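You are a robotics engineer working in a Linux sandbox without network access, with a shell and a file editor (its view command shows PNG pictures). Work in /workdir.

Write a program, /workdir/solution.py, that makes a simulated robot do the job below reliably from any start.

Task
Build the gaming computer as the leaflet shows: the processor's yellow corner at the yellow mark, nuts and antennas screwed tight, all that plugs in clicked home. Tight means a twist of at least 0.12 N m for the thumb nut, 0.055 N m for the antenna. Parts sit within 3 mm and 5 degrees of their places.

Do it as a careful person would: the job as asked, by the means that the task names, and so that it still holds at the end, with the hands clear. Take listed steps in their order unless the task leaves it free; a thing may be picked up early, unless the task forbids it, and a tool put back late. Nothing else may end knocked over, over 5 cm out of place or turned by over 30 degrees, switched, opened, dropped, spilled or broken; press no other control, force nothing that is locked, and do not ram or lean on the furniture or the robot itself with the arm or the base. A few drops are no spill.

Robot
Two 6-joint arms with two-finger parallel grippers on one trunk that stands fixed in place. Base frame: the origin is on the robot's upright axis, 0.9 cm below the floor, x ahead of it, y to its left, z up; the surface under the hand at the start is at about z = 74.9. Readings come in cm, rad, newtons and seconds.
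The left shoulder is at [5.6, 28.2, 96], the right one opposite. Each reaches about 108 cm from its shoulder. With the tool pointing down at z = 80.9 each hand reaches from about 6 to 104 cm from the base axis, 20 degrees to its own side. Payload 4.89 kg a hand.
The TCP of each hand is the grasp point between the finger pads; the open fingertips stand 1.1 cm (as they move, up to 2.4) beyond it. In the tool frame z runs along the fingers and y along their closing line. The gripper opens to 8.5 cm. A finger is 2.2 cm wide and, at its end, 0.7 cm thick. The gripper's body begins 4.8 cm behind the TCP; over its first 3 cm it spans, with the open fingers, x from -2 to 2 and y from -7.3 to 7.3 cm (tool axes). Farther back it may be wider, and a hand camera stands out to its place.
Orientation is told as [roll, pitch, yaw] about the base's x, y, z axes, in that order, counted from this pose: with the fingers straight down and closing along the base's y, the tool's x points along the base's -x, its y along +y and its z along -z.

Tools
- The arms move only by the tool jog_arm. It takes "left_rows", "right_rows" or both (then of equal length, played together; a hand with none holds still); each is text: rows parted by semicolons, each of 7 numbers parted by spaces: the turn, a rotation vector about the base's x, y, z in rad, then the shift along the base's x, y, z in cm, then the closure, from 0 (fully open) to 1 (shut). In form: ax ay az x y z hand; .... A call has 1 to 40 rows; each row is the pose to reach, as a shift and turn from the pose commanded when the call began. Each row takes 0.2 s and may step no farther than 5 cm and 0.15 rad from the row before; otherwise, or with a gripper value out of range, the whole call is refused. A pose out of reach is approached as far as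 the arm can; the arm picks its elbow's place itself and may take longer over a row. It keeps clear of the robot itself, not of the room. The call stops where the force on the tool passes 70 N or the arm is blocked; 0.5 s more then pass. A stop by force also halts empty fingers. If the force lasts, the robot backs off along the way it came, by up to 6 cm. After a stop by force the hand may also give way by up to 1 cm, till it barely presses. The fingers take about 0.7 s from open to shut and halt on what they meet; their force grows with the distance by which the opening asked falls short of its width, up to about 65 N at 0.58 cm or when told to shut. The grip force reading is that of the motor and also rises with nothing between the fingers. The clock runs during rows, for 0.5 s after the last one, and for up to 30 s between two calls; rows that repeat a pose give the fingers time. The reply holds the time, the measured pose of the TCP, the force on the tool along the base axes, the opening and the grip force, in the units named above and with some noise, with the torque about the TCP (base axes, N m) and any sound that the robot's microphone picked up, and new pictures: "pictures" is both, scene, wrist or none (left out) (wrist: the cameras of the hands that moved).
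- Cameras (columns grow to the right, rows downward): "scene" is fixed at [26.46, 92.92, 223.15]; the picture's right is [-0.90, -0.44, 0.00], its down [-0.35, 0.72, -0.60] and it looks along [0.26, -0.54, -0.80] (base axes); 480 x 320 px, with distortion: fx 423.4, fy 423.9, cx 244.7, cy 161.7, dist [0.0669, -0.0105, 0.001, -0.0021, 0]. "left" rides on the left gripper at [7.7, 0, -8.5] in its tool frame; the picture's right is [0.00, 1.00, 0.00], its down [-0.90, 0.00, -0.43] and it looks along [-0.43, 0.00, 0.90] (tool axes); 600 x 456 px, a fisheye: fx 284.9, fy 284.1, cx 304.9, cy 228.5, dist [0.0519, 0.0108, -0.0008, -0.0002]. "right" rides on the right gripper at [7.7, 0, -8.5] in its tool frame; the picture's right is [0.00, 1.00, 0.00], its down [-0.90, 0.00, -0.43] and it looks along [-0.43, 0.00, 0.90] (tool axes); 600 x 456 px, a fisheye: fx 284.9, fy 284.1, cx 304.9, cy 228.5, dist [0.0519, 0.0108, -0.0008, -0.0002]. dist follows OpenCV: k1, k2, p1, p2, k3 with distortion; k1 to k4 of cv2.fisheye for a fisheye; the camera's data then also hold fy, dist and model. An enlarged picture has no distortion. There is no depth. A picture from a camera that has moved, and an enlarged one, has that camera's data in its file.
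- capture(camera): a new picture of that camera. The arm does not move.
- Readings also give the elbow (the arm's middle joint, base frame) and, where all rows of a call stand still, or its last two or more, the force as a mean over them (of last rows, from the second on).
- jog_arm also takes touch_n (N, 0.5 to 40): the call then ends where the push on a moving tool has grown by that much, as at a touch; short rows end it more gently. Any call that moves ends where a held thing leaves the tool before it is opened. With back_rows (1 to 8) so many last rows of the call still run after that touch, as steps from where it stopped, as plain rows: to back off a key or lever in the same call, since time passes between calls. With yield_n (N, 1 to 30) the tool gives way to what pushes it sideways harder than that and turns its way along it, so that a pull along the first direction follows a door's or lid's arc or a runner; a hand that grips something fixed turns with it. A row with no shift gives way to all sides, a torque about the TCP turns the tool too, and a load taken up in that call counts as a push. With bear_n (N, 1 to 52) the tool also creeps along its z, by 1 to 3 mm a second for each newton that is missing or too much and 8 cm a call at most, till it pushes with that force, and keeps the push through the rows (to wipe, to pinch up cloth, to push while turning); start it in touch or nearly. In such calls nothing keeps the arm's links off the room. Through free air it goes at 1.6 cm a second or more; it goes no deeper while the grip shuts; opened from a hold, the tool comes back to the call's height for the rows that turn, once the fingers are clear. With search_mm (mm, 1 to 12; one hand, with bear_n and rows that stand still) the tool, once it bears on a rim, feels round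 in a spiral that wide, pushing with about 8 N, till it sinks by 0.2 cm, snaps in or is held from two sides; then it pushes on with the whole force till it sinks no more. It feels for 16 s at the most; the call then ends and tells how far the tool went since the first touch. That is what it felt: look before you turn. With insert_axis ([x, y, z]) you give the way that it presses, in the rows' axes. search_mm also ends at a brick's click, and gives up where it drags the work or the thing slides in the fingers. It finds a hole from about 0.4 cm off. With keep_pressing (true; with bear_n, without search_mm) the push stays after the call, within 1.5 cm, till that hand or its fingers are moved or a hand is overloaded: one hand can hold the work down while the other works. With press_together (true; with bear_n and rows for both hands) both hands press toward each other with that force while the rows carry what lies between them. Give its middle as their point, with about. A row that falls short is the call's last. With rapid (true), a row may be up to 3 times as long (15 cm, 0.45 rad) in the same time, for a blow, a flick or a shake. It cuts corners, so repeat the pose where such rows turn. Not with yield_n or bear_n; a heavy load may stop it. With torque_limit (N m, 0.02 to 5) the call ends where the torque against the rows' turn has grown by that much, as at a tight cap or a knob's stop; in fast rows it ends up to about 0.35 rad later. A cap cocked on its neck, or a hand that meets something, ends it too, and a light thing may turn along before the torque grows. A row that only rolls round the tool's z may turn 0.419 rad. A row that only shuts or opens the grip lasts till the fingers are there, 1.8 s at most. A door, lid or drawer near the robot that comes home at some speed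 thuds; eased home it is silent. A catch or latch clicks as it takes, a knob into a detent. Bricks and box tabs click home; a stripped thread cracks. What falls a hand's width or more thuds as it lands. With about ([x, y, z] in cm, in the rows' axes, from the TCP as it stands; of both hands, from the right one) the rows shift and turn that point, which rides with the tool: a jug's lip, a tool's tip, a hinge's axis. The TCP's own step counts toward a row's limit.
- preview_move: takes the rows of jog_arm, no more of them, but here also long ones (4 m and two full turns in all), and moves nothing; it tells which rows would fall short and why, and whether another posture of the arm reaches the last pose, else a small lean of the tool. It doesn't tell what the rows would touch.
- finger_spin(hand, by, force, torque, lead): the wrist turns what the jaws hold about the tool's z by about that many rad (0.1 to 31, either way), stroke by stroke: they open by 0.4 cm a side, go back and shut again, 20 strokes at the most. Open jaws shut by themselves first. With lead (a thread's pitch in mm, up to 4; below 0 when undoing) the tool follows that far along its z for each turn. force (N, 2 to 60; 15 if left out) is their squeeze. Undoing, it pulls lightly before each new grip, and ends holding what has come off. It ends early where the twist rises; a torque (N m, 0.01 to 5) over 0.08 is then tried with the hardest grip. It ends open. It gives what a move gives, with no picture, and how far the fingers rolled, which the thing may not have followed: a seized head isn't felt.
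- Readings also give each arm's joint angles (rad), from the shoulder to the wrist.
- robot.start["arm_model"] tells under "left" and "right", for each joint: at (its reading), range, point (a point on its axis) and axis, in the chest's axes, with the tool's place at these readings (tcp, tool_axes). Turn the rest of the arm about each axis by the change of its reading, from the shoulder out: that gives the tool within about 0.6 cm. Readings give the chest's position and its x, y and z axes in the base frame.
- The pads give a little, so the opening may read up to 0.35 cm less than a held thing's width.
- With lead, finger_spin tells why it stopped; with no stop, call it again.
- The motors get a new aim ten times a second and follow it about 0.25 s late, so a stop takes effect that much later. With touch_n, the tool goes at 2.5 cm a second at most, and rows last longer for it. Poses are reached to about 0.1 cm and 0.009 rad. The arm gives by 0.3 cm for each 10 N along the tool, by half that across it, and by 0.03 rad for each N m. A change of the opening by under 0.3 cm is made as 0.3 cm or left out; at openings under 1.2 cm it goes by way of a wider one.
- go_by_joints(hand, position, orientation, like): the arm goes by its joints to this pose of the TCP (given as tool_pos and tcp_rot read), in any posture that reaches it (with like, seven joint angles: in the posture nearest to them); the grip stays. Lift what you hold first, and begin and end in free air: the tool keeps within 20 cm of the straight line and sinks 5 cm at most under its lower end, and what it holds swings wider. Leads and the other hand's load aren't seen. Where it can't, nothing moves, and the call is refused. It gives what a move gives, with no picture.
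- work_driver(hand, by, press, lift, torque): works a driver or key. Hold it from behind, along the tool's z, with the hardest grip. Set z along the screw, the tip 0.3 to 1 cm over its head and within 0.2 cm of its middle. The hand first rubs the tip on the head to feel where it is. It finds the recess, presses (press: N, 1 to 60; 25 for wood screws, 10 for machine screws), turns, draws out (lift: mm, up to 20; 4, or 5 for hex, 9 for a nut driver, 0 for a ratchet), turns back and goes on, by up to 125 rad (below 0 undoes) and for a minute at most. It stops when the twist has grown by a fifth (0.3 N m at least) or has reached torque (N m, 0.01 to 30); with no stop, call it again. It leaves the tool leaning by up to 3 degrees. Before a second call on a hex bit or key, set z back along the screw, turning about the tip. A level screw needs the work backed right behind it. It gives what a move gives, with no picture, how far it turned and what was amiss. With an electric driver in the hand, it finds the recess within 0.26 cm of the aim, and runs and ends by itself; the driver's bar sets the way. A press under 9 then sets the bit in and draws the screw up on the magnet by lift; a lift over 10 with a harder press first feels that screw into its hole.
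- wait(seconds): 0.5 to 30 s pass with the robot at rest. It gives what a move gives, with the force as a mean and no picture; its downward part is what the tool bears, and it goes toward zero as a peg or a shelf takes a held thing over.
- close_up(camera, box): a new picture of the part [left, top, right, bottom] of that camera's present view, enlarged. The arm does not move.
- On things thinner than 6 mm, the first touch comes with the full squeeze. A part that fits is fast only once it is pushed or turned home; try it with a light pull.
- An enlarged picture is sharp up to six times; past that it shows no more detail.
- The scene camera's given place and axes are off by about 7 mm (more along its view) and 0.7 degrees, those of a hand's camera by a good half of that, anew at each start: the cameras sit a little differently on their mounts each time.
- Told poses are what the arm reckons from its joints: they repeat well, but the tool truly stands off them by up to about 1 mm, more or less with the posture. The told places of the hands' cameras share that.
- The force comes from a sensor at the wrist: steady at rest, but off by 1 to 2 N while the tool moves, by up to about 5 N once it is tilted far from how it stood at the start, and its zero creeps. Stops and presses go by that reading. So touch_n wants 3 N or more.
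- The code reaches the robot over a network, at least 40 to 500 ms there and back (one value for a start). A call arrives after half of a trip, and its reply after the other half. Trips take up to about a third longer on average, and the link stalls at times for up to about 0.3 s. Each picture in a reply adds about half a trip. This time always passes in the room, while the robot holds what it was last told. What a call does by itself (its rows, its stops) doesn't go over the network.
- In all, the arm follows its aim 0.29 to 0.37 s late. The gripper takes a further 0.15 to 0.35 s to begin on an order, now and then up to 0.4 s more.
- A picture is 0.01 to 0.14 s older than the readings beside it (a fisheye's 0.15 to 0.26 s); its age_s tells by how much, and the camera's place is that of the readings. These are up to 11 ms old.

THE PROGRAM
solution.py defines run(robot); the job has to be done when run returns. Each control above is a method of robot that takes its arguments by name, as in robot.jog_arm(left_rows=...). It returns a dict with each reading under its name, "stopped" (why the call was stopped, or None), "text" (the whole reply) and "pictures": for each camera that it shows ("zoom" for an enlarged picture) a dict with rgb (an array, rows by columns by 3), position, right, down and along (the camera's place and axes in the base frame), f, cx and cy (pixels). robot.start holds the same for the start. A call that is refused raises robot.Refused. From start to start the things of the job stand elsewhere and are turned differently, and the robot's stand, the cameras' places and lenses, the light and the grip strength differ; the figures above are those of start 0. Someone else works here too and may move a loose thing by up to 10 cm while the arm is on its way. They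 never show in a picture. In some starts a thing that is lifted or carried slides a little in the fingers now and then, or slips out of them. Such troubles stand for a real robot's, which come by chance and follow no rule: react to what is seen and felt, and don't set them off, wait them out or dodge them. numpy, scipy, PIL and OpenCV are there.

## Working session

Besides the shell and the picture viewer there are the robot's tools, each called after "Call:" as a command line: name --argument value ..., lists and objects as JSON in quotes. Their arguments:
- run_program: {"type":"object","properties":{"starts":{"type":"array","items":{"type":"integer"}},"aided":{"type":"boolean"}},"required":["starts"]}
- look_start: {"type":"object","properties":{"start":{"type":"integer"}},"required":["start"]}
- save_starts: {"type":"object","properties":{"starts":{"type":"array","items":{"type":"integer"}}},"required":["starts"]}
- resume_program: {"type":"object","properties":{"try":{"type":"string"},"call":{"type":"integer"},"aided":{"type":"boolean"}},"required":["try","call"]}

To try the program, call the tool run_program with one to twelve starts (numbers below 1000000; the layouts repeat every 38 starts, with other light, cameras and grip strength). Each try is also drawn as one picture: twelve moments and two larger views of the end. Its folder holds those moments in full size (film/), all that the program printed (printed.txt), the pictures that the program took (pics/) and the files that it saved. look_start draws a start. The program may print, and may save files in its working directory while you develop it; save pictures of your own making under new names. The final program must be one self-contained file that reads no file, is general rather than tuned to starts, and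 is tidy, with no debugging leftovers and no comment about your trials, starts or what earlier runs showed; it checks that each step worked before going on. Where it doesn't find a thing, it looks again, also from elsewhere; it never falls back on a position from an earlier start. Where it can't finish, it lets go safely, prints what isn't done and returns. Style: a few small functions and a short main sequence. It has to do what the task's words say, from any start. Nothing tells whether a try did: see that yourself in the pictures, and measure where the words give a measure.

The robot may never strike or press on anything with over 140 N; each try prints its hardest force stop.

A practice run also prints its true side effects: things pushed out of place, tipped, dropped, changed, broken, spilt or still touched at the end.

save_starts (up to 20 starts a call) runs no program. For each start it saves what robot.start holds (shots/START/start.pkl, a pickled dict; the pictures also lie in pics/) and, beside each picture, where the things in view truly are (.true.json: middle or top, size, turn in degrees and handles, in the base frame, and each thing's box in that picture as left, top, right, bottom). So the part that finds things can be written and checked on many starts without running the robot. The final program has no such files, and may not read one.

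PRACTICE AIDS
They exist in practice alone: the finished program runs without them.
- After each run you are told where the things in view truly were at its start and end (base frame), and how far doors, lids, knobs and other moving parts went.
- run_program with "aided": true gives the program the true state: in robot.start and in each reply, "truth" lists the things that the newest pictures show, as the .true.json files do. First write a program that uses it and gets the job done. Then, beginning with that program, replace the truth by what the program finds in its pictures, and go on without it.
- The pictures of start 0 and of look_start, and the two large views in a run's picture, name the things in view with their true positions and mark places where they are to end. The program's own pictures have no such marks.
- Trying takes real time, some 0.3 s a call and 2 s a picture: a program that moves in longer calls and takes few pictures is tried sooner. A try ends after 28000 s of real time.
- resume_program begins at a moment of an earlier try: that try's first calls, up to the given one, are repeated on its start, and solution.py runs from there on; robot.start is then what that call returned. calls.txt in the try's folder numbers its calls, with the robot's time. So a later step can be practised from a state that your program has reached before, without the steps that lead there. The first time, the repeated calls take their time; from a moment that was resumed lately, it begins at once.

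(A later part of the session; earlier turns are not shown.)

```bash
cd /workdir; cat src/f_vision.py src/g_bench.py
```

```text
# ------------------------------------------------------------------------------------------------------ vision

DIRECTIONS = 8


def hue_plane(rgb):
    """A colour's place in the plane of hue and saturation, and the logarithm of its brightness."""
    red, green, blue = np.moveaxis(np.asarray(rgb, np.float32), -1, 0)
    value = np.maximum(np.maximum(red, green), blue) + 12
    return np.stack([red - (green + blue) / 2, 0.87 * (green - blue)], -1) / value[..., None], np.log(value)


class View:
    """An enlarged picture from a hand's camera, with the boxes of the arms that may hide things in it."""

    def __init__(self, picture, arm, blockers):
        self.rgb, self.arm, self.blockers = picture["rgb"], arm, blockers
        self.focal, self.middle, self.told = picture["f"], np.array([picture["cx"], picture["cy"]]), camera_pose(picture)
        self.size = np.array(self.rgb.shape[1::-1])
        self.image = cv2.GaussianBlur(np.sqrt(self.rgb.astype(np.float32) + 12), (0, 0), 0.8)
        self.grain = max(0.12, 2 * float(np.median(norm(np.diff(self.image[::4], axis=1)))))

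    @property
    def pose(self):
        return self.told @ self.arm.lens

    @property
    def tool(self):
        return self.told @ inv(self.arm.mount)

    def pixels(self, points):
        """Where points, given in the camera's axes, are in the picture."""
        return self.middle + self.focal * points[..., :2] / np.maximum(points[..., 2:], 1)

    def shows(self, pixels):
        return ((pixels > 4) & (pixels < self.size - 5)).all(-1)

    def evidence(self):
        """For each named colour and each direction of an edge, how much every pixel speaks for it."""
        hue, light = hue_plane(cv2.GaussianBlur(self.rgb, (0, 0), 0.8))
        layers = []
        for colour in COLOURS.values():
            own_hue, own_light = hue_plane(colour)
            paler = dot(hue - own_hue, own_hue / max(norm(own_hue), 0.2))
            miss = (dot(hue - own_hue, hue - own_hue) - 0.6 * paler ** 2) / 0.13 ** 2 + (light - own_light) ** 2 / 0.5 ** 2
            likely = np.exp(-miss / 2)
            layers.append(np.minimum(np.log(0.35 + 0.65 * likely / min(likely.mean() + 0.01, 0.2)), 1.5))
        slopes = [cv2.Sobel(self.image, -1, *order) / 8 for order in ((1, 0), (0, 1))]
        strength = dot(slopes[0], slopes[0]) + dot(slopes[1], slopes[1])
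        for angle in np.arange(DIRECTIONS) * np.pi / DIRECTIONS:
            across = float(np.cos(angle)) * slopes[1] - float(np.sin(angle)) * slopes[0]
            layers.append((dot(across, across) / (strength + 1e-9)) ** 8 * strength / (strength + self.grain ** 2))
        free = np.ones(self.rgb.shape[:2], np.float32)
        for outline in corners(carry(inv(self.pose), self.blockers)[:, None]):
            if outline[:, 2].min() > 1:
                cv2.fillConvexPoly(free, cv2.convexHull(self.pixels(outline).astype(np.int32)), 0)
        return np.array(layers, np.float32), free

    def softened(self, blur):
        """The evidence at a size that forgives a miss of so many pixels, and the factor that it was shrunk by."""
        layers, free = self.evidence
        shrink, soft = min(1, 1.2 / blur), []
        for index, layer in enumerate(layers):
            if index >= len(COLOURS):
                layer = cv2.dilate(layer, np.ones((2 * round(blur / 2) + 1,) * 2, np.uint8))
                layer = layer - 0.7 * cv2.blur(layer, (int(12 * blur) + 9,) * 2)
            small = cv2.resize(layer * free, None, fx=shrink, fy=shrink, interpolation=cv2.INTER_AREA)
            soft.append(cv2.GaussianBlur(small, (0, 0), 0.8))
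        return np.array(soft), shrink

    def crossings(self, pixels, tangents, reach):
        """Across each model edge: the offsets of the picture's edges and their strengths, in half pixels' steps."""
        normals, offsets = tangents[:, ::-1] * [-1, 1], np.arange(-reach - 1, reach + 1.1, 0.5)
        lines = pixels[:, None] + offsets[:, None] * normals[:, None]
        a, b, c, d = (cv2.remap(self.image, (lines + s * tangents[:, None]).astype(np.float32), None, cv2.INTER_LINEAR,
                                borderMode=cv2.BORDER_REPLICATE) for s in (-3, -1, 1, 3))
        profile, along = (a + b + c + d) / 4, norm(a + b - c - d)[:, 2:-2] / 8
        slope = norm(profile[:, 2:] - profile[:, :-2])
        before, peak, after = slope[:, :-2], slope[:, 1:-1], slope[:, 2:]
        fine = np.clip(0.25 * (before - after) / (before + after - 2 * peak - 1e-6), -0.25, 0.25)
        clear, parallel = (peak ** 2 / (peak ** 2 + other ** 2 + 1e-9) for other in (self.grain, along))
        return offsets[2:-2] + fine, (peak > before) * (peak >= after) * clear * parallel ** 6


def outlined(edges):
    """Which edge samples, given in a camera's axes, are creases that face it or lie on the outline."""
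    a, b = dot(edges[..., 0, :], edges[..., 2, :]) < 0, dot(edges[..., 0, :], edges[..., 3, :]) < 0
    bend = dot(edges[..., 2, :], edges[..., 3, :]) / dot(edges[..., 2, :], edges[..., 2, :])
    return np.where((bend > 0.5) & (bend < 0.999), a ^ b, a | b)


def bare(shape):
    """Edge and skin samples without those that the shape itself covers."""
    axes = shape.cores[:, 1:] / dot(shape.cores[:, 1:], shape.cores[:, 1:])[..., None]

    def outside(points):
        return (abs(np.tensordot(points, axes, (1, 2)) - dot(shape.cores[:, :1], axes)).max(2) > 0.99).all(1)

    open_edges = outside(shape.edges[:, 0] + 0.05 * shape.edges[:, 3])
    open_skin = np.all([outside(shape.skin[:, 0] + d * unit(shape.skin[:, 1])) for d in (0.05, 0.35, 0.7)], 0)
    return shape.edges[open_edges], shape.skin[open_skin], shape.colours[open_skin]


def likeness(views, shape, poses, slack, samples=120):
    """How well the shape's colours and edges fit the pictures at each pose, give or take slack cm."""
    edges, skin, colours = bare(shape)
    area = norm(skin[:, 1])
    area /= np.sqrt((colours[:, None] == colours) @ area)
    chosen = RANDOM.choice(len(skin), samples, p=area / area.sum())
    skin, colours = skin[chosen], np.array([list(COLOURS).index(name) for name in colours[chosen]])
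    edges = edges[RANDOM.permutation(len(edges))[:samples]]
    sums = np.zeros((2, 2, len(poses)))
    for view in views:
        local = (inv(view.pose) @ poses).astype(np.float32)
        layers, shrink = view.softened(max(slack * view.focal / np.median(norm(local[:, :3, 3])), 1))

        def tally(layer, pixels, counts):
            column, row = np.clip((pixels + 0.5) * shrink, 0, np.array(layers.shape[:0:-1]) - 1).astype(int).transpose(2, 0, 1)
            inside = counts & view.shows(pixels)
            return (layers[layer, row, column] * inside).sum(1), (inside.sum(1) + counts.sum(1)) / 2 + 1

        for part in np.array_split(np.arange(len(poses)), len(poses) * samples // 200000 + 1):
            faces, lines = carry(local[part], skin.astype(np.float32)), carry(local[part], edges.astype(np.float32))
            sums[0][:, part] += tally(colours, view.pixels(faces[:, :, 0]), dot(faces[:, :, 0], faces[:, :, 1]) < 0)
            pixels = view.pixels(lines[:, :, 0])
            run = view.pixels(lines[:, :, 0] + 0.1 * lines[:, :, 1]) - pixels
            direction = np.rint(np.arctan2(run[..., 1], run[..., 0]) * DIRECTIONS / np.pi).astype(int) % DIRECTIONS
            sums[1][:, part] += tally(len(COLOURS) + direction, pixels, outlined(lines))
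    return sums[0, 0] / sums[0, 1] + 3 * sums[1, 0] / sums[1, 1]


def search(views, shape, poses, jitter, tries=2400):
    """The likeliest poses near a coarse set of guesses, best first, with their scores. jitter: how far off a guess
    may be, as a shift, a turn and a change of size."""
    middle, slack = corners(shape.solids).mean(0), max(jitter[:3])
    scores = likeness(views, shape, poses, slack)
    for share, kept in ((1, 60), (0.6, 30), (0.35, 15), (0.2, 8), (0.1, 5)):
        poses = np.repeat(poses[np.resize(np.argsort(-scores), kept), None], tries // kept, 1)
        change = RANDOM.normal(size=poses.shape[:2] + (7,)) * np.multiply(jitter, share)
        change[:, 0] = 0
        poses = about(poses[..., :3, :3] @ middle + poses[..., :3, 3], change) @ poses
        poses[..., :3, :3] *= 1 + change[..., 6, None, None]
        scores = likeness(views, shape, poses.reshape(-1, 4, 4), 0.6 * share * slack, 300).reshape(len(poses), -1)
        poses, scores = poses[np.arange(len(poses)), scores.argmax(1)], scores.max(1)
    return poses[np.argsort(-scores)], np.sort(scores)[::-1]


def rounded_off(edges, radii, creases):
    """Where edge samples, given in a camera's axes, appear when the edges are rounded."""
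    corner, aside = unit(edges[:, 2:]).sum(1), unit(np.cross(edges[:, 0], edges[:, 1]))
    outward = np.where(creases[:, None], unit(corner), aside * np.sign(dot(aside, corner))[:, None])
    return edges[:, 0] + radii[:, None] * (outward - corner)


def edge_rows(view, shape, blockers, place, nudged):
    """The model's visible edge samples in one picture: pixels, tangents, and how they move with each unknown."""
    edges = carry(place, shape.edges)
    seen = np.nonzero(outlined(edges) & view.shows(view.pixels(edges[:, 0])) & (edges[:, 0, 2] > 2))[0]
    facing = dot(edges[:, :1], edges[:, 2:]) < 0
    proud = edges[:, 0] + 0.03 * (edges[:, 2:] * facing[..., None]).sum(1)
    solids = np.concatenate([carry(place, shape.cores), carry(inv(view.pose), blockers)])
    seen = seen[~hidden(proud[seen], np.zeros(3), solids)]
    points, pixels = shape.edges[seen, 0], view.pixels(edges[seen, 0])
    tangents = unit(view.pixels(edges[seen, 0] + 0.01 * edges[seen, 1]) - pixels)
    slopes = np.array([dot(view.pixels(apply(T, points)) - pixels, tangents[:, ::-1] * [-1, 1]) for T in nudged]).T
    doubt = np.hypot(0.7, 0.02 * view.focal / edges[seen, 0, 2])
    return view.pixels(rounded_off(edges[seen], shape.radii[seen], facing[seen].all(1))), tangents, slopes, doubt


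def leverage(slopes):
    """Weights for edge samples, by which the few that alone tell of an unknown count for more."""
    weights = dot(slopes @ inv(slopes.T @ slopes / len(slopes) + np.eye(slopes.shape[1])), slopes) + 1
    return weights / weights.sum()


def settle(offsets, strengths, slopes, doubt, x, starts):
    """From each start, the nearest step of the unknowns that puts the model's edges on the pictures' edges.
    Returns the steps, best first, and the share of the edges that each of them finds."""
    rows, weights, steps = np.arange(len(slopes)), leverage(slopes), starts
    products = (slopes[:, :, None] * slopes[:, None]).reshape(len(slopes), -1)
    for width, kept in ((3, 150), (1.7, 80), (1.2, 40), (0.9, 20)) if len(starts) > 1 else ((1.3, 1), (0.9, 1), (0.9, 1)):
        blur = 2 * width * float(np.median(doubt))
        near, pull = (np.pad(cv2.GaussianBlur(table, (0, 1), blur, borderType=cv2.BORDER_CONSTANT), ((0, 0), (1, 1)))
                      for table in (strengths, strengths * offsets))
        pull, near = pull / (near + 1e-9), np.minimum(2.5 * blur * near, 1)
        for last in (False, False, False, True):
            columns = np.clip(2 * steps @ slopes.T + near.shape[1] / 2, 0, near.shape[1] - 1).astype(int)
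            shares = near[rows, columns] @ weights
            best = np.argsort(0.002 * dot(x + steps, x + steps) - shares)[:kept]
            steps, shares, columns = steps[best], shares[best], columns[best]
            if not last:
                trust = 0.15 * near[rows, columns] / (near[rows, columns] + 0.15) / doubt ** 2
                normal = (trust @ products).reshape(-1, len(x), len(x)) + np.eye(len(x))
                steps = np.linalg.solve(normal, ((trust * pull[rows, columns]) @ slopes - x)[..., None])[..., 0]
    return steps, near[rows, columns] ** 3 @ weights


def fit(sightings, places, sigma):
    """Fits unknowns, each near zero within its sigma, so that model edges lie on the pictures' edges.

    sightings: (view, shape, boxes that may hide it). places(x): each shape's pose in its camera's axes.
    Returns the unknowns and the share of the model's edges that were found."""
    x, nudges = np.zeros(len(sigma)), 0.01 * np.eye(len(sigma))
    for spreads in ((1.2, 0.6, 0.3), (0.5,), ()):
        variants = np.array([places((x + nudge) * sigma) for nudge in nudges])
        rows = [(sighting[0], *edge_rows(*sighting, T, variants[:, n]))
                for n, (sighting, T) in enumerate(zip(sightings, places(x * sigma)))]
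        rows = [row for row in rows if len(row[1])]
        if sum(len(row[1]) for row in rows) < 12:
            return x * sigma, 0.0
        slopes, doubt = 100 * np.vstack([row[3] for row in rows]), np.hstack([row[4] for row in rows])
        reach = int(np.clip(3 * max(spreads, default=0) * np.percentile(norm(slopes), 80), 10, 120))
        offsets, strengths = map(np.vstack, zip(*(row[0].crossings(*row[1:3], reach) for row in rows)))
        steps = np.zeros((1, len(x)))
        for width in spreads:
            jumps = RANDOM.normal(size=(1500, len(x))) * RANDOM.random((1500, 1)) * (RANDOM.random((1500, len(x))) < 0.7)
            starts = np.vstack([steps, steps[RANDOM.integers(len(steps), size=1500)] + 2 * width * jumps])
            some = slice(None, None, len(slopes) // 700 + 1)
            steps = settle(offsets[some], strengths[some], slopes[some], doubt[some], x, starts)[0]
        steps, shares = settle(offsets, strengths, slopes, doubt, x, steps[:1])
        x = x + steps[0]
    return x * sigma, float(shares[0])


# ------------------------------------------------------------------------------------------------------- bench

class Bench:
    """The robot, and what it knows of the things on the table."""

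    def __init__(self, robot):
        self.robot, self.arms = robot, [Arm(robot, "left"), Arm(robot, "right")]
        self.frame, self.trays, self.parts, self.things = None, [], [], []

    def other(self, arm):
        return self.arms[arm is self.arms[0]]

    def obstacles(self, *but):
        table = box(30, 250, -150, 150, 0, self.frame.pose[2, 3] if self.frame else 0)[None]
        return np.concatenate([table] + [thing.solids for thing in self.things if thing not in but])

    def ground(self, points, *but):
        """The height of the highest known surface at each of these points."""
        solids = self.obstacles(*but)
        offsets = (points[:, None] - solids[:, 0]) * [1, 1, 0]
        under = (abs(dot(offsets[:, :, None], solids[:, 1:])) <= dot(solids[:, 1:], solids[:, 1:])).all(2)
        return (under * (solids[:, 0, 2] + abs(solids[:, 1:, 2]).sum(1))).max(1)

    def inland(self, points, beyond=0):
        """How far points lie within the stretch of table that the frame and the trays, and so much behind, take up."""
        outline = np.vstack([corners(self.frame.solids)] + [corners(tray.solids) + depth * tray.pose[:3, 1]
                                                            for tray in self.trays for depth in (0, beyond)])
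        sides = ConvexHull(outline[:, :2]).equations
        return -(points[..., :2] @ sides[:, :2].T + sides[:, 2]).max(-1)

    def offset(self, part):
        """How far a part is from its seat: sideways, upward and in angle."""
        local = inv(self.frame.pose @ part.seat) @ part.pose
        angle = np.arccos(min(local[2, 2], 1)) if part.kind.torque else gap(local, part.turns)[1].min()
        return norm(local[:2, 3]), local[2, 3], angle

    def seated(self, part):
        sideways, upward, angle = self.offset(part)
        return sideways < 0.27 and upward < part.kind.rests + 0.1 and angle < (0.05 if part.size[2] < 1 else 0.09)

    def move(self, thing, place):
        """Notes a thing's new pose; what sits in it goes along."""
        for part in self.parts:
            if part.holder is thing:
                part.pose = place @ inv(thing.pose) @ part.pose
        thing.pose = place
        for arm in self.arms:
            if arm.load is thing:
                arm.hold = inv(arm.tool) @ place

    def look(self, arm, points, margin=1.0):
        """An enlarged picture of some points and of so many cm around them."""
        lens = self.robot.start["pictures"][arm.side]
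        local = apply(inv(arm.tool @ arm.mount @ arm.lens), points)
        angle = np.arctan2(norm(local[:, :2]), local[:, 2])[:, None]
        pixels = [lens["cx"], lens["cy"]] + lens["f"] * unit(local[:, :2]) * (angle + lens["dist"][0] * angle ** 3)
        border = margin * lens["f"] / norm(local)[:, None]
        size = np.array(lens["rgb"].shape[1::-1])
        low, high = np.clip([(pixels - border).min(0), (pixels + border).max(0)], 0, size)
        half = np.clip((high - low) / 2, max(50, 0.3 * max(high - low)), 220)
        middle = np.clip((low + high) / 2, half, size - half)
        reply = self.robot.close_up(camera=arm.side, box=[int(side) for side in (*middle - half, *middle + half)])
        return View(reply["pictures"]["zoom"], arm, np.concatenate([each.body for each in self.arms]))

    def room(self, arm, tools, enough):
        """How far the arm and its load stay from everything else at each of these poses."""
        solids = arm.solids(tools)
        if arm.load:
            solids = np.concatenate([solids, carry(tools @ arm.hold, arm.load.shape.solids)], 1)
        return np.minimum(clearance(solids, self.obstacles(arm.load), enough),
                          clearance(solids, self.other(arm).body, 2 * enough) / 2)

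    def route(self, arm, goal):
        """A free way to a pose, as straight as can be; None if there is none."""
        ends = arm.posture(np.array([arm.aim, goal]))
        margins = self.room(arm, np.array([arm.aim, goal]), 2.5) - 0.15
        lifts = [(0, 0), (3, 3), (6, 6), (10, 10), (15, 15), (22, 22), *RANDOM.uniform(0, 28, (80, 2))]
        for attempt, lift in enumerate(lifts):
            vias = ends.copy()
            vias[:, 2] += lift
            if attempt > 5:
                vias += RANDOM.normal(size=(2, 6)) * [0.1, 8, 0, 0.2, 0.2, 0.3] * RANDOM.uniform(0, 1.3, (2, 1))
                vias = np.array([vias[0], vias.mean(0) + RANDOM.uniform(0, 1, 6) * [0, -25, 12, 0, 0, 0], vias[1]])
            tools = arm.path([ends[0], *in_reach(vias)[:3 * attempt], ends[1]])
            needed = np.minimum(*(margin + 0.3 * norm((tools - end)[:, :2, 3]) + 3 * gap(tools, end)[1]
                                  for margin, end in zip(margins, (arm.aim, goal))))
            if (self.room(arm, tools, 2.5) >= np.minimum(needed, 2.4)).all():
                return tools
        return None

    def travel(self, arm, goal):
        tools = self.route(arm, goal)
        if tools is None:
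            raise Trouble(f"the {arm.side} arm has no free way")
        stopped = arm.jog([*tools, goal])
        if stopped:
            raise Trouble(f"the {arm.side} arm was stopped on its way: {stopped}")
        if np.any(np.greater(gap(arm.tool, goal), (0.15, 0.02))):
            arm.aim = arm.tool

    def park(self, arm):
        aside = pose([42, 52 * arm.sign, 112]) @ DOWN
        if gap(arm.aim, aside)[0] > 1:
            self.travel(arm, aside)

    def viewpoints(self, arm, target, distance, slant):
        """Free poses of the tool from which its camera sees a point from above, past the fingers."""
        count = 500
        lean = unit(RANDOM.normal(size=(count, 3)) * [1, 1, 0]) * slant * RANDOM.random((count, 1)) ** 0.5
        eye = arm.mount[:3, 3] + distance * unit(Z - 0.2 * X)
        tools = pose(target, lean) @ yawed(RANDOM.uniform(-np.pi, np.pi, count)) @ DOWN @ pose(-eye)
        tools = tools[arm.spare(tools) > 1]
        return tools[self.room(arm, tools, 3) >= 3] if len(tools) else tools
```

```bash
cd /workdir; cat src/h_survey.py src/h_track.py
```

```text
# ------------------------------------------------------------------------------------------------------ survey

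FACING = np.arange(-0.75, 0.76, 0.15) - np.pi / 2


def upright(xs, ys, zs, yaws):
    """Upright poses on a grid of places and turns."""
    rows = np.array(np.meshgrid(xs, ys, zs, yaws)).reshape(4, -1).T
    return pose(rows[:, :3], rows[:, 3:] * Z)


def placed(views, shape, guess, sigma, blockers=NOTHING, axes=None):
    """The pose near a guess at which a shape fits the pictures, and the share of its edges that they show.

    sigma: how far it may have shifted along and turned about the axes, by default the base's at its middle."""
    axes = pose(apply(guess, corners(shape.solids).mean(0))) if axes is None else axes
    cameras, local = inv(np.array([view.pose for view in views])), inv(axes) @ guess
    x, share = fit([(view, shape, np.concatenate([view.blockers, blockers])) for view in views],
                   lambda x: cameras @ axes @ pose(x[:3], x[3:]) @ local, np.array(sigma))
    return axes @ pose(x[:3], x[3:]) @ local, share


def found(name, views, shape, guesses, jitter):
    """The thing at the best of some coarse guesses."""
    poses, scores = search(views, shape, guesses, jitter)
    if scores[0] < 0.9:
        raise Trouble(f"the {name} is not to be seen")
    scale = norm(poses[0, :3, 0])
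    return Thing(name, shape, scale, poses[0] @ scaling(1 / scale))


def spread_out(bench, arm, target, distances):
    """Viewpoints at these distances that differ as much as they can."""
    chosen = [arm.aim]
    for distance in distances:
        for stretch in (1, 1.3, 1.7):
            tools = bench.viewpoints(arm, target, distance * stretch, 0.6 * stretch)
            if len(tools) > 5:
                break
        else:
            raise Trouble("the camera finds no place to look from")
        apart = [np.minimum(gap(tools, T)[1], 1.3) + gap(tools @ arm.mount, T @ arm.mount)[0] / 25 for T in chosen]
        chosen.append(tools[np.min(apart, 0).argmax()])
    return sorted(chosen[1:], key=lambda tool: arm.posture(tool)[5])


def adjust(bench, frame_views, pad_views, sigma):
    """Finds where the cameras truly sit, and the frame's pose and size, from pictures of it and of the pads."""
    frame, pads = bench.frame, open_pads()
    marks, pad_marks = corners(FRAME.solids)[::7], corners(pads.solids)

    def rays(view, shape, guess, points):
        place, share = placed([view], shape, guess, sigma, axes=view.pose if shape is pads else None)
        return unit(apply(inv(view.pose) @ place, points)), 500 * (share > 0.33)

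    seen = [rays(view, frame.shape, frame.pose, marks * frame.scale) for view in frame_views]
    seen += [rays(view, pads, view.tool, pad_marks) for view in pad_views]
    spreads = np.r_[2, 2, 2, 0.1, 0.05, [0.3] * 6, [0.007] * 6, [0.05] * 3 * len(frame_views)]

    def unpack(x):
        lenses = dict(zip(bench.arms, pose(x[5:11].reshape(2, 3), x[11:17].reshape(2, 3))))
        return pose(x[:3]) @ frame.pose @ pose(turn=x[3] * Z), frame.scale + x[4], lenses, x[17:].reshape(-1, 3)

    def misses(x):
        place, scale, lenses, arm_errors = unpack(x * spreads)
        points = [apply(place, marks * scale) + error for error in arm_errors]
        points += [apply(view.tool, pad_marks) for view in pad_views]
        return np.hstack([x] + [np.ravel(unit(apply(inv(view.told @ lenses[view.arm]), where)) - ray) * weight
                                for view, where, (ray, weight) in zip(frame_views + pad_views, points, seen)])

    place, scale, lenses, _ = unpack(least_squares(misses, 0 * spreads, loss="soft_l1", f_scale=1.5).x * spreads)
    bench.frame = bench.things[0] = Thing("frame", FRAME, scale, place)
    for arm in bench.arms:
        arm.lens = lenses[arm]


def calibrate(bench):
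    frame_views, pad_views = [], []
    for arm in bench.arms[::-1]:
        bench.park(bench.other(arm))
        for tool in spread_out(bench, arm, bench.frame.centre, (22, 22, 40, 30)):
            bench.travel(arm, tool)
            frame_views.append(bench.look(arm, corners(bench.frame.solids)))
        pad_views.append(bench.look(arm, corners(arm.body[:4])))
        pad_views[-1].blockers = arm.body[:0]
    for sigma in ([0.4, 0.4, 0.5, 0.01, 0.01, 0.01], [0.1, 0.1, 0.1, 0.004, 0.004, 0.004]):
        adjust(bench, frame_views, pad_views, sigma)


def overview(bench, shift):
    """A picture from high above each half of the table."""
    for arm in bench.arms:
        bench.travel(arm, pose(shift + [74, 3 + 25 * arm.sign, 121], -0.2 * Y) @ DOWN)
    return [bench.look(arm, [(x, arm.tool[1, 3] + y, 75) for x, y in ((60, 0), (85, -38), (85, 38), (190, 0))])
            for arm in bench.arms]


def find_tray(bench, view, shape):
    frame, side = bench.frame, view.arm.side
    filled = joined(shape, *(kind.shape.moved(pose(nest)) for _, kind, where, nest, _ in STEPS
                             if where == side and kind is not GRAPHICS_CARD)).moved(scaling(frame.scale))
    _, y, z = frame.pose[:3, 3]
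    guesses = upright(np.arange(62, 102, 2.5), y + view.arm.sign * np.arange(15, 48, 2.5), z, FACING)
    rough = found(side + " tray", [view], filled, guesses, [1, 1, 0, 0, 0, 0.06, 0])
    return Thing(rough.name, shape, frame.scale, placed([view], filled, rough.pose, [0.2, 0.2, 0, 0, 0, 0.01])[0])


def survey(bench, views):
    """Finds the frame, the leaflet and the trays with their parts, and where the cameras truly sit."""
    guesses = upright(np.arange(62, 102, 3), np.arange(-33, 40, 3), 74.5, np.arange(0, 2 * np.pi, 0.2))
    bench.frame = found("frame", views, FRAME, guesses, [1.2, 1.2, 0.6, 0, 0, 0.08, 0.03])
    _, y, z = bench.frame.pose[:3, 3]
    guesses = upright(np.arange(88, 130, 3), y + np.arange(-36, 37, 3), z, FACING)
    bench.things = [bench.frame, found("leaflet", views, LEAFLET, guesses, [1.5, 1.5, 0, 0, 0, 0.06, 0.02]),
                    Thing("room for the trays", hull(55, 115, -75, 75, 0, 11), 1, pose(z * Z))]
    calibrate(bench)
    trays = {view.arm.side: find_tray(bench, view, shape) for view, shape in zip(views, (LEFT_TRAY, RIGHT_TRAY))}
    bench.parts = [Part(name, kind, trays[side], nest, seat) for name, kind, side, nest, seat in STEPS]
    bench.trays, bench.things[2:] = [*trays.values()], [*trays.values(), *bench.parts]


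def look_around(bench):
    for shift in (0 * X, 8 * Z - 8 * X, 10 * Y - 4 * X, -10 * Y - 4 * X):
        try:
            return survey(bench, overview(bench, shift))
        except Trouble as trouble:
            print(f"Looking again: {trouble}")
    raise Trouble("the things of the job were not found")


# ------------------------------------------------------------------------------------------------ keeping track

def judged(bench, views, thing, guess, sigma, axes=None):
    """A score for how well the pictures show a thing near a guess, and its pose there."""
    place, share = placed(views, thing.shape, guess, sigma, bench.obstacles(thing)[1:], axes)
    return share + likeness(views, thing.shape, place[None], 0.05, 900)[0] / 4, place


def watch(bench, views, thing, sigma, axes=None, least=0.55):
    """Moves a thing's model onto its pictures, if they show it near where it was."""
    score, place = judged(bench, views, thing, thing.pose, sigma, axes)
    if score < (0.55 if thing is bench.frame else 1.2):
        wide = judged(bench, views, thing, thing.pose, np.multiply(sigma, 4), axes)
        score, place = wide if wide[0] > score + 0.12 else (score, place)
    thing.lost = score < least
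    if thing.lost:
        raise Trouble(f"the {thing.name} is not where it was")
    bench.move(thing, place)


def watch_frame(bench, arm, doubt, *close):
    """Sees where the frame is now, in a picture of all of it and in any closer ones."""
    views = [*close, bench.look(arm, corners(bench.frame.solids))]
    watch(bench, views, bench.frame, [doubt, doubt, 0.02, 0, 0, doubt / 15], least=0.15 if close else 0.33)


def watch_load(bench, arm, view, doubt):
    """Sees how the part lies between the pads."""
    part, pads = arm.load, arm.tool @ pose((fingertip(arm.width) - 1) * Z)
    sigma = doubt * np.array([1, 0.1, 1, 0.05, 0.25, 0.05])
    try:
        watch(bench, [view], part, sigma, pads, 0.6)
    except Trouble:
        guesses = pads @ about(0 * X, RANDOM.normal(size=(9000, 6)) * [1, 0, 1, 0, 0.5, 0]) @ inv(pads) @ part.pose
        view = bench.look(arm, [pads[:3, 3]], 0.6 * norm(part.size))
        bench.move(part, guesses[likeness([view], part.shape, guesses, 0.2, 300).argmax()])
        watch(bench, [view], part, 2 * sigma, pads, 0.4)
    distance, angle = gap(arm.grip.tool, inv(arm.hold))
    if distance > 0.4 or angle > 0.1:
        arm.grip = replace(arm.grip, tool=inv(arm.hold))
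        raise Trouble("it has slid in the fingers")


def check_corner(views, part):
    """Makes sure at which corner the processor has its yellow mark."""
    places = part.pose @ yawed([0, np.pi])
    here, opposite = likeness(views, PROCESSOR_MARK.moved(scaling(part.scale)), places, 0.05)
    if opposite > here + 0.5:
        part.pose = places[1]
        raise Trouble("its yellow corner lies the other way")


def views_of(bench, point, radius, distances):
    """Pictures of all within a radius of a point, from these distances and from different sides."""
    arm, views = min(bench.arms, key=lambda each: norm(each.base - point)), []
    bench.park(bench.other(arm))
    for tool in spread_out(bench, arm, point, distances):
        bench.travel(arm, tool)
        if not arm.load and arm.opening < WIDEST:
            arm.jaws(WIDEST)
        views.append(bench.look(arm, [point], radius))
    return views


def refind(bench, holder):
    """Finds the frame or a tray anew, with all that is in it."""
    views, span, foot = views_of(bench, holder.centre, 24, (42,)), np.arange(-12, 13, 2), holder.pose[:3, 3]
    shape = joined(holder.shape, *(part.shape.moved(inv(holder.pose) @ part.pose) for part in bench.parts
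                                   if part.holder is holder and not part.lost))
    guesses = pose(foot) @ upright(span, span, 0, np.arange(-5, 6) * 0.15) @ pose(-foot) @ holder.pose
    rough = search(views, shape, guesses, [1, 1, 0, 0, 0, 0.06, 0])[0][0]
    place, share = placed(views, shape, rough, [0.2, 0.2, 0, 0, 0, 0.01])
    if share < 0.3:
        raise Trouble(f"the {holder.name} is not to be seen")
    bench.move(holder, place)
    holder.lost = False


def resting(part):
    """The part on each of the sides that it can rest on, with its middle over the origin."""
    turns = pose(turn=np.pi / 2 * np.array([0 * X, X, 2 * X, -X, Y, -Y])) @ pose(-part.middle)
    heights = abs(turns[:, 2, :3]) @ part.size
    steady = (heights < 2.4 * heights.min()) & (np.arange(6) < (3 if part.kind.torque else 6)) | (np.arange(6) == 0)
    return (pose(np.outer(heights / 2, Z)) @ turns)[steady]


def spot(bench, views, part, middle, radius):
    """The likeliest pose of a part that rests somewhere near a point."""
    step, table = np.clip(np.sort(part.size)[1] / 3, 0.9, 1.8), bench.frame.pose[2, 3]
    span = np.arange(-radius, radius + step, step)
    points = upright(middle[0] + span, middle[1] + span, table + 0.3, 0)[:, :3, 3]
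    points = points[norm((points - middle)[:, :2]) < radius]
    raised = np.c_[points[:, :2], bench.ground(points, part)]
    guesses = pose(np.vstack([points, raised[raised[:, 2] > table + 0.8]]))
    guesses = guesses[:, None, None] @ yawed(np.arange(24) * np.pi / 12)[:, None] @ resting(part)
    return search(views, part.shape, guesses.reshape(-1, 4, 4), [step / 2, step / 2, 0.4, 0.1, 0.1, 0.1, 0])[0][0]


def sharpen(bench, views, part, guess):
    """The score and pose of the best fit near a rough guess, or near a turn of it that takes up the same room."""
    turns = Rotation.create_group("O").as_rotvec()
    turns = about(part.middle, np.c_[0 * turns, turns][np.argsort(norm(turns))])
    alike = (abs(np.log(abs(turns[:, :3, :3]) @ part.size / part.size)) < 0.05).all(1)
    steady, fits = ((guess @ turns)[:, 2, :3] @ resting(part)[:, 2, :3].T).max(1), []
    for turn in turns[alike & (steady > steady[0] - 0.1)]:
        rough = search(views, part.shape, (guess @ turn)[None], [0.4, 0.4, 0.3, 0.07, 0.07, 0.05, 0], 600)[0][0]
        fits.append(judged(bench, views, part, rough, [0.3, 0.3, 0.3, 0.05, 0.05, 0.05], rough @ pose(part.middle)))
    return max(fits, key=lambda each: each[0] + 0.05 * (each is fits[0]))


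def views_for(bench, part, point, radius, distance):
    """Two pictures in which to look for a part, with its twin left out."""
    views = views_of(bench, point, radius + norm(part.size) / 2, (distance, distance))
    twins = [other.solids for other in bench.parts if other.kind is part.kind and other is not part]
    for view in views:
        view.blockers = np.concatenate([view.blockers, *twins])
    return views


def locate(bench, part):
    """Finds a part: first where it was, then ever farther off."""
    if part.holder:
        refind(bench, part.holder)
    table = bench.frame.pose[2, 3]
    last = np.r_[part.centre[:2], table + 2]
    others = upright(np.arange(66, 112, 15), np.arange(-64, 65, 16), table + 2, 0)[:, :3, 3]
    others = sorted(others[bench.inland(others, 20) > -4], key=lambda point: norm(point - last))
    for middle in [last, *others]:
        views = views_for(bench, part, middle, 11, 36)
        score, place = judged(bench, views, part, part.pose, [0.3, 0.3, 0.2, 0.03, 0.03, 0.03])
        if score < 1:
            elsewhere = sharpen(bench, views, part, spot(bench, views, part, middle, 13))
            score, place = elsewhere if elsewhere[0] > score + 0.15 else (score, place)
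        if score > 0.55:
            score, place = sharpen(bench, views_for(bench, part, apply(place, part.middle), 1.5, 21), part, place)
        if score > 0.8:
            return settle_on(bench, part, place)
    raise Trouble("it is nowhere to be seen")


def settle_on(bench, part, place):
    """Notes where a part was found, and in what."""
    stayed = norm(apply(place, part.middle) - part.centre) < 0.5 and place[:3, 2] @ part.pose[:3, 2] > 0.998
    if not stayed or part.holder not in bench.trays or part.kind is GRAPHICS_CARD:
        part.pose, part.strayed = place, True
        part.holder = bench.frame if bench.seated(part) else None
    part.lost = False
```

```bash
cd /workdir; cat src/i_moves.py src/j_skills.py src/k_main.py
```

```text
# ---------------------------------------------------------------------------------------------------- planning

@dataclass
class Move:
    """What an arm does next with a part: the grip that it takes, if any, a skill and where that leads."""
    cost: float
    arm: Arm
    grip: Grips
    skill: callable
    goal: tuple


def first_grips(bench, part, arm, grips):
    """The grips by which an arm can take a part where it is, or the one by which it holds it."""
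    if part.holder in bench.arms:
        return replace(arm.grip, cost=np.float64(0))[None] if part.holder is arm else grips[:0]
    turns = part.turns if part.kind.torque else part.turns[:1]
    costs = grip_costs(arm, grips, part.pose @ turns, bench.obstacles(part))
    return cheapest(replace(grips, tool=turns[costs.argmin(0)] @ grips.tool), costs)


def seat_costs(bench, part, arm, grips):
    """What the grips cost at the seat, for each turn in which the part fits; the leaflet's turn is preferred."""
    seats = pose(0.2 * Z) @ bench.frame.pose @ part.seat @ part.turns
    costs = grip_costs(arm, grips, seats, bench.obstacles(part)) + np.where(grips.mounts, 0, np.inf)
    costs[1:] += 0 if part.kind.torque else 3
    return costs


def mountings(bench, part, starts):
    for arm, grips in starts.items():
        costs = seat_costs(bench, part, arm, grips)
        if np.isfinite(costs).any():
            turn, grip = np.unravel_index(costs.argmin(), costs.shape)
            yield Move(costs.min(), arm, grips[grip], mount, (part.turns[turn],))


def free_places(bench, part):
    """Poses in which a part could stand on the table or on the floor of a tray."""
    points = bench.frame.pose[:3, 3] + RANDOM.uniform(-1, 1, (1500, 3)) * [25, 45, 0]
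    points[:, 2] = bench.ground(points, part)
    points = points[(bench.inland(points) > 2) & (points[:, 2] < bench.frame.pose[2, 3] + 0.6)]
    places = pose(points) @ yawed(RANDOM.uniform(-np.pi, np.pi, len(points)))
    x, y, _ = part.size / 2 + 1
    return places[clearance(carry(places, box(-x, x, -y, y, 0.2, 12)[None]), bench.obstacles(part), 0.2) > 0.1][:150]


def relays(bench, part, starts, ends):
    """Setting a part down on its foot where it can be taken anew for mounting."""
    foot = part.shape.solids[part.shape.solids[:, 0, 2].argmin()]
    places = free_places(bench, part)
    if len(places) and 2 * norm(foot[1:3]).min() > 0.12 * part.size[2]:
        obstacles = bench.obstacles(part)
        onward = np.hstack([grip_costs(arm, grips.some(60), places, obstacles) for arm, grips in ends.items()])
        for arm, grips in starts.items():
            grips = grips.some(60)
            costs = grip_costs(arm, grips, places, obstacles) + onward.min(1, initial=np.inf)[:, None] + 3
            if np.isfinite(costs).any():
                place, grip = np.unravel_index(costs.argmin(), costs.shape)
                yield Move(costs.min(), arm, grips[grip], set_down, (places[place],))


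def passing_costs(givers, takers):
    """What it costs to pass a part from each giver's grip to each taker's; infinite where the hands would meet."""
    def swept(grips):
        return np.concatenate([carry(grips.tool @ pose(-back * Z), grips.hands()[:, 4:]) for back in (0, 5)], 1)

    if not len(givers) or not len(takers):
        return np.full((1, len(givers)), np.inf)
    hands = swept(givers)
    room = np.array([clearance(hands, hand, 3) for hand in swept(takers)])
    return np.where(room > 0.7, takers.cost[:, None] + givers.cost + 4 + 0.7 * (3 - room) ** 2, np.inf)


def meeting(bench, part, giver, given, taken):
    """A pose of the part over the table at which both hands can hold it with ease; None if there is none."""
    arms, count = (giver, bench.other(giver)), 8000
    points = RANDOM.uniform([62, -20, 14], [86, 20, 28], (count, 3)) + bench.frame.pose[2, 3] * Z
    places = pose(points, Rotation.random(count, RANDOM).as_rotvec()) @ pose(-part.middle)
    strain = 0.02 * points[:, 2] + 0.2 * np.maximum(7 - bench.inland(points), 0)
    for arm, grip in zip(arms, (given, taken)):
        strain += (arm.posture(places @ grip.tool)[:, 3:] - [0.6, 0, 0]) ** 2 @ [1, 1.5, 0.08]
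        strain[arm.spare(places @ grip.tool) < 5] = np.inf
    places = places[np.argsort(strain)[:min(np.isfinite(strain).sum(), 80)]]
    for place in places:
        a, b = (arm.solids(place @ grip.tool @ pose([0 * Z, -7 * Z]), gripper(grip.width + SLACK))
                for arm, grip in zip(arms, (given, taken)))
        links = np.minimum(clearance(a[:, -4:], b[0], 4), clearance(b[:, -4:], a[0], 4))
        if links.min() >= 4 and clearance(np.concatenate([a, b]), bench.obstacles(part), 3).min() >= 3:
            return place
    return None


def handovers(bench, part, starts, ends):
    """Passing a part to the other hand, which mounts it or passes it back."""
    takers = {arm: grips.some(40) for arm, grips in ends.items()}
    for _ in range(3):
        for arm, grips in starts.items():
            givers, taken = grips.some(60), takers[bench.other(arm)]
            costs = passing_costs(givers, taken)
            for index in np.argsort(costs, axis=None)[:min(np.isfinite(costs).sum(), 4)]:
                taker, giver = np.unravel_index(index, costs.shape)
                place = meeting(bench, part, arm, givers[giver], taken[taker])
                if place is not None:
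                    yield Move(costs[taker, giver], arm, givers[giver], hand_over, (taken[taker], place))
                    break
        between = grips_of(part).some(120)
        takers = {arm: cheapest(between, passing_costs(between, takers[bench.other(arm)].some(12))).some(30)
                  for arm in bench.arms}


def slides(part, place):
    """How a part that rests at a place would slide under pushes at its rim: its poses, and the fingertips' points."""
    middle, points = apply(place, part.middle), corners(carry(place, part.shape.solids))
    outline = points[ConvexHull(points[:, :2]).vertices]
    outline[:, 2] = middle[2] = max(middle[2] + 0.1, points[:, 2].max() - 2)
    spread_squared, shares = dot(outline - middle, outline - middle).max() * 0.9, np.linspace(0, 1, 7)[:, None]
    for start, end in zip(outline, np.roll(outline, -1, 0)):
        inward, length = unit(np.cross(Z, end - start)), norm(end - start)
        contacts = np.linspace(0.8, length - 0.8, int(length / 3) + 2) if length > 2.5 else ()
        for along, slant, distance in itertools.product(contacts, (-0.3, 0, 0.3), (1, 2.2, 3.5)):
            contact, force = start + along * unit(end - start), apply(yawed(slant), inward)
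            rate = np.cross(contact - middle, force)[2] / spread_squared + 1e-6
            motion = about(middle + np.cross(Z, force) / rate, shares * np.r_[0 * Z, rate * distance * Z])
            tips = carry(motion, np.array([[contact - 0.8 * inward]]))[:, 0, 0]
            yield motion @ place, np.vstack([contact - 2.2 * inward, tips])


def reach_left(arms, grips, places):
    """How much reach the best of the grips leaves at each place."""
    tools = (places[:, None] @ grips.tool).reshape(-1, 4, 4)
    return np.max([arm.spare(pose(3 * Z) @ tools).reshape(len(places), -1).max(1) for arm in arms], 0)


def pushing(bench, part, places, tips):
    """The move that pushes a part through these poses; None if there is no room or reach for it."""
    obstacles = bench.obstacles(part)
    room = clearance(carry(places[::3], part.shape.solids), obstacles[1:], 0.4)
    if room[1:].min() < min(room[0], 0.2) - 0.15 or bench.inland(apply(places[-1], part.middle), 30) < 2:
        return None
    for arm in bench.arms:
        grips = pokes()[(arm.spare(pose(tips[0] + 3 * Z) @ pokes().tool) > 0)]
        grips = cheapest(grips, grip_costs(arm, grips, pose(tips[-1:]), obstacles))
        beside = np.concatenate([obstacles, carry(places[0], part.shape.solids)])
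        grips = cheapest(grips, grip_costs(arm, grips, pose(tips[:1]), beside))
        grips = cheapest(grips, grip_costs(arm, grips, pose(tips[4:5]), obstacles))
        if len(grips):
            return Move(0, arm, None, push, (pose(tips) @ grips.tool[grips.cost.argmin()], places[-1]))
    return None


def pushes(bench, part):
    """The first of a few pushes along the table after which a hand can take the part."""
    grips = grips_of(part)[from_above(part.pose @ grips_of(part).tool)]
    steep = grips[(part.pose @ grips.tool)[:, 2, 2] > -0.75].some(150)
    beam = [(part.pose, None)]
    for _ in range(6):
        tries = [(places, tips, first) for place, first in beam for places, tips in slides(part, place)]
        if not tries:
            return
        gains, beam = reach_left(bench.arms, steep, np.array([places[-1] for places, _, _ in tries])), []
        for places, tips, first in (tries[index] for index in np.argsort(-gains)):
            if len(beam) < 10 and all(np.dot(gap(places[-1], other), (1, 7)) > 1.5 for other, _ in beam):
                move = pushing(bench, part, places, tips)
                if move:
                    beam.append((places[-1], first or move))
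        for place, first in beam:
            if any(np.isfinite(grip_costs(arm, grips, place[None], bench.obstacles(part))).any() for arm in bench.arms):
                yield first
                return


def next_move(bench, part):
    """The first move of the cheapest way to bring a part into its seat."""
    grips = grips_of(part)
    mounting = grips[grips.mounts]
    moves = list(mountings(bench, part, {arm: first_grips(bench, part, arm, mounting) for arm in bench.arms}))
    if not any(move.cost < 7 for move in moves):
        starts = {arm: first_grips(bench, part, arm, grips) for arm in bench.arms}
        ends = {arm: cheapest(mounting, seat_costs(bench, part, arm, mounting)) for arm in bench.arms}
        moves += [*relays(bench, part, starts, ends)]
        if not any(move.cost < 9 for move in moves):
            moves += [*handovers(bench, part, starts, ends)]
    if not moves and part.holder not in bench.arms:
        moves = list(pushes(bench, part))
    if not moves:
        raise Trouble("no way to take it to its seat was found")
    return min(moves, key=lambda move: move.cost)


# ------------------------------------------------------------------------------------------------------ skills

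def hover(bench, arm, tool):
    """Goes to where the hand and its load are clear of all that may stand under a pose."""
    bench.park(bench.other(arm))
    low = corners(carry(tool @ arm.hold, arm.load.shape.solids) if arm.load else carry(tool, gripper(arm.opening)))
    bench.travel(arm, arm.above(tool, max(bench.frame.pose[2, 3] + 12 - low[:, 2].min(), 7)))


def approach(bench, arm, part, grip):
    """Looks at a part twice on the way to just above a grip; returns the way from the grip to there."""
    arm.opening = grip.width + SLACK
    hover(bench, arm, part.pose @ grip.tool)
    tilt = 0.002 if part.holder else 0.02
    views = [bench.look(arm, corners(part.solids), 2)]
    watch(bench, views, part, [0.2, 0.2, 0.03, tilt, tilt, 0.02])
    tool = part.pose @ grip.tool
    up = unit(Z - tool[:3, 1] * tool[2, 1])
    depth = corners(part.solids)[:, 2].max() - corners(carry(tool, gripper(arm.opening)[:4]))[:, 2].min()
    bench.travel(arm, arm.above(pose(depth * up) @ tool, 2))
    views.append(bench.look(arm, corners(part.solids)))
    watch(bench, views, part, [0.08, 0.08, 0.08, tilt, tilt, 0.01])
    if part.kind is PROCESSOR:
        check_corner(views, part)
    arm.line(pose((depth + 0.4) * up) @ part.pose @ grip.tool)
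    return (depth + 0.4) * up


def enter(arm, part, grip):
    """Goes from just outside a grip into it; where the bite is small, until the fingertips touch."""
    goal, shallow = part.pose @ grip.tool, grip.bite < 0.5
    arm.line(goal @ pose(0.2 * shallow * Z), step=0.1 if shallow else 0.4, touch_n=4)
    if gap(arm.tool, goal)[0] > 0.3:
        raise Trouble("the fingers met something on the way to it")


def close_on(arm, part, grip):
    enter(arm, part, grip)
    arm.jaws(grip.width - 0.25 if grip.bite < 0.5 else 0)
    if not arm.holds(grip):
        arm.jaws(grip.width + SLACK)
        raise Trouble("the jaws did not get it")
    part.holder, arm.load, arm.grip, arm.hold = arm, part, grip, inv(arm.tool) @ part.pose
    arm.hold[1, 3] -= apply(arm.hold, grip.tool[:3, 3])[1]


def pick(bench, arm, part, grip):
    approach(bench, arm, part, grip)
    try:
        close_on(arm, part, grip)
    finally:
        arm.shift(3 * Z, step=0.6)


def set_down(bench, arm, part, place):
    hover(bench, arm, place @ inv(arm.hold))
    watch_load(bench, arm, bench.look(arm, corners(part.solids), 2), 0.1)
    bench.travel(arm, pose(Z) @ place @ inv(arm.hold))
    arm.shift(-1.3 * Z, step=0.1, touch_n=4)
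    if (part.pose - place)[2, 3] > 0.35:
        arm.shift(2 * Z)
        raise Trouble("something lies where it was to be set down")
    arm.let_go(None)
    arm.shift(3 * Z, step=0.8)


def hand_over(bench, giver, part, grip, place):
    taker = bench.other(giver)
    taker.opening = grip.width + SLACK
    bench.park(taker)
    bench.travel(giver, place @ inv(giver.hold))
    watch_load(bench, giver, bench.look(giver, corners(part.solids), 2), 0.15)
    bench.travel(taker, part.pose @ grip.tool @ pose(-7 * Z))
    watch(bench, [bench.look(taker, corners(part.solids))], part, [0.15, 0.15, 0.15, 0.01, 0.01, 0.01])
    outside = part.pose @ grip.tool @ pose(-6 * Z)
    taker.line(outside)
    try:
        close_on(taker, part, grip)
    except Trouble:
        taker.line(outside)
        raise
    giver.let_go(taker)
    giver.line(giver.aim @ pose(-7 * Z), step=1)


def push(bench, arm, part, tools, place):
    arm.opening = 0
    hover(bench, arm, tools[0])
    before = part.pose
    watch(bench, [bench.look(arm, corners(part.solids), 2)], part, [0.2, 0.2, 0, 0, 0, 0.02])
    tools = part.pose @ inv(before) @ tools
    bench.travel(arm, pose(3 * Z) @ tools[0])
    blocked = arm.line(tools[0], step=0.4, touch_n=4) or arm.jog(tools[1:], touch_n=7)
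    part.pose, part.holder, part.lost = part.pose if blocked else place, None, True
    arm.shift(0.6 * unit((tools[-2] - tools[-1])[:3, 3]))
    arm.line(arm.above(arm.aim, 4))


def line_up(bench, arm, part, turn):
    """Brings the held part just over the mouth of its seat."""
    def over(height):
        return pose((part.kind.mouth + height) * Z) @ bench.frame.pose @ part.seat @ turn @ inv(arm.hold)

    hover(bench, arm, over(0))
    watch_frame(bench, arm, 0.25)
    watch_load(bench, arm, bench.look(arm, corners(part.solids), 2.5), 0.1)
    bench.travel(arm, arm.above(over(0), 1.5))
    view = bench.look(arm, corners(part.solids), 2.5)
    watch_frame(bench, arm, 0.06, view)
    watch_load(bench, arm, view, 0.06)
    arm.line(over(0.4), rest=2)


def mount(bench, arm, part, turn):
    """Puts the held part into its seat, and pushes it home if the grip allows."""
    line_up(bench, arm, part, turn)
    clicks, kind = arm.clicks, part.kind
    for force, options in ((8, {}), (15, {}), (10, {"search_mm": 3})):
        arm.press(force, **options)
        if arm.clicks > clicks or bench.offset(part)[1] < kind.rests:
            break
    else:
        arm.shift(2.5 * Z, step=0.6)
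        bench.move(part, part.pose @ about(part.middle, np.r_[0, 0, 0, np.pi * np.array(kind.mistaken)] * part.strayed))
        raise Trouble("it does not go into its seat")
    for force in (25, 38, 52):
        if kind.clicks and arm.clicks == clicks and bench.offset(part)[1] > -0.4:
            arm.press(force)
    part.fast = kind.clicks and arm.clicks > clicks
    arm.let_go(bench.frame)
    part.pose = bench.frame.pose @ part.seat @ turn
    inspect(bench, arm, part)


def inspect(bench, arm, part):
    """Lifts the hand off a part and sees whether that is in its seat."""
    depth = corners(part.solids)[:, 2].max() - corners(arm.body[:4])[:, 2].min()
    arm.shift((max(depth, 0) + 0.6) * Z, step=0.8)
    arm.line(arm.above(arm.aim, 1.5))
    view = bench.look(arm, corners(part.solids), 3)
    watch_frame(bench, arm, 0.2, view)
    seat = part.pose
    watch(bench, [view], part, [0.08, 0.08, 0.2, 0.025, 0.025, 0.015])
    if not bench.seated(part):
        raise Trouble("it does not sit right")
    part.pose = seat
    if not part.kind.clicks and not part.kind.torque:
        part.fast = True


def press_home(bench, part):
    """Presses on a part that stands in its seat with the shut fingertips until it clicks."""
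    def top():
        return bench.frame.pose @ part.seat @ pose(part.size[2] * Z)

    costs = {arm: grip_costs(arm, pokes(), top()[None], bench.obstacles(part))[0] for arm in bench.arms}
    arm = min(costs, key=lambda each: costs[each].min())
    if np.isinf(costs[arm].min()):
        raise Trouble("no finger reaches its top")
    tool, clicks, arm.opening = pokes().tool[costs[arm].argmin()], arm.clicks, 0
    hover(bench, arm, top() @ tool)
    watch_frame(bench, arm, 0.2)
    bench.travel(arm, pose(Z) @ top() @ tool)
    for force in (20, 36, 52, 52):
        if arm.clicks == clicks:
            arm.press(force)
    part.fast = arm.clicks > clicks
    inspect(bench, arm, part)
    if not part.fast:
        raise Trouble("it did not click")


def widest_sweep(bench, part):
    """The arm, the first grip and the angle of the best clockwise stroke about a part on its stud."""
    grips, options = grips_of(part)[grips_of(part).mounts], []
    for arm in bench.arms:
        costs = worst = grip_costs(arm, grips, part.pose @ part.turns, bench.obstacles(part))
        for steps in range(1, 14):
            worst = np.maximum(worst, np.roll(costs, steps, 0))
            turn, grip = np.unravel_index(worst.argmin(), worst.shape)
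            first = replace(grips[grip], tool=part.turns[turn] @ grips.tool[grip])
            options.append((worst.min() + 25 / steps, arm, first, steps * 2 * np.pi / len(part.turns)))
    cost, *sweep = min(options, key=lambda option: option[0])
    if np.isinf(cost):
        raise Trouble("no hand has the room to turn it")
    return sweep


def stroke(arm, part, grip, tools, squeeze):
    """Turns a part through one stroke and goes back with open jaws; returns the twist with which it held."""
    limit, axis = 1.5 * part.kind.torque + 0.04, part.pose[:3, 3]
    arm.jaws(grip.width - squeeze)
    if not arm.holds(grip):
        raise Trouble("the jaws did not get it")
    stopped = arm.jog(pose(-0.08 * Z) @ np.array([*tools[1:], tools[-1], tools[-1]]), torque_limit=limit)
    held, reached = arm.twist(axis), gap(tools, arm.tool)[1].argmin()
    arm.jaws(grip.width + SLACK)
    held -= arm.twist(axis)
    arm.jog([*tools[reached::-1], tools[0]])
    return limit if "torque" in str(stopped) else held


def screw_tight(bench, part):
    """Turns a part on its stud until it holds against two strokes in a row."""
    part.pose = pose(0.15 * Z) @ bench.frame.pose @ part.seat
    arm, grip, sweep = widest_sweep(bench, part)
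    arm.opening, squeeze, twists = grip.width + SLACK, 0.24, [0]
    hover(bench, arm, part.pose @ grip.tool)
    watch_frame(bench, arm, 0.25)
    bench.travel(arm, pose((grip.bite + 0.8) * Z) @ part.pose @ grip.tool)
    tools = part.pose @ yawed(np.linspace(0, -sweep, int(sweep / 0.12) + 2)) @ grip.tool
    try:
        enter(arm, part, grip)
        while min(twists[-2:]) < 1.3 * part.kind.torque + 0.02:
            if len(twists) > 70 / sweep:
                raise Trouble("it does not get tight")
            twists.append(stroke(arm, part, grip, tools, squeeze))
            squeeze += 0.06 * (min(twists[-2:]) > 0.05)
        part.fast = True
    finally:
        arm.opening = grip.width + SLACK
        inspect(bench, arm, part)


# --------------------------------------------------------------------------------------------------------- job

def advance(bench, part):
    """Takes a part one move nearer to being fast in its seat."""
    if bench.frame.lost:
        refind(bench, bench.frame)
    elif part.lost:
        locate(bench, part)
    elif part.holder is bench.frame and part.kind.torque:
        screw_tight(bench, part)
    elif part.holder is bench.frame and part.kind.clicks:
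        press_home(bench, part)
    else:
        move = next_move(bench, part)
        if move.grip is not None and part.holder is not move.arm:
            pick(bench, move.arm, part, move.grip)
        move.skill(bench, move.arm, part, *move.goal)


def install(bench, part):
    patience = 50
    while not part.fast:
        if patience < 0:
            raise Trouble(f"the {part.name} could not be mounted")
        try:
            advance(bench, part)
            patience -= 1
        except (Trouble, bench.robot.Refused) as trouble:
            print(f"Trying the {part.name} again: {trouble}")
            part.lost = part.holder not in bench.arms
            patience -= 5


def clear_hands(bench):
    for arm in bench.arms:
        try:
            if arm.load:
                arm.shift(-30 * Z, step=0.5, touch_n=4)
                arm.let_go(None)
                arm.shift(4 * Z)
            bench.park(arm)
        except (Trouble, bench.robot.Refused) as trouble:
            print(f"Clearing the {arm.side} hand: {trouble}")


def run(robot):
    bench = Bench(robot)
    try:
        look_around(bench)
        for part in bench.parts:
            install(bench, part)
        print("The computer is built.")
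    except (Trouble, robot.Refused) as trouble:
        mounted = [part.name for part in bench.parts if part.fast]
        print(f"Stopped: {trouble}. Not done:", ", ".join(step[0] for step in STEPS if step[0] not in mounted))
    clear_hands(bench)
```

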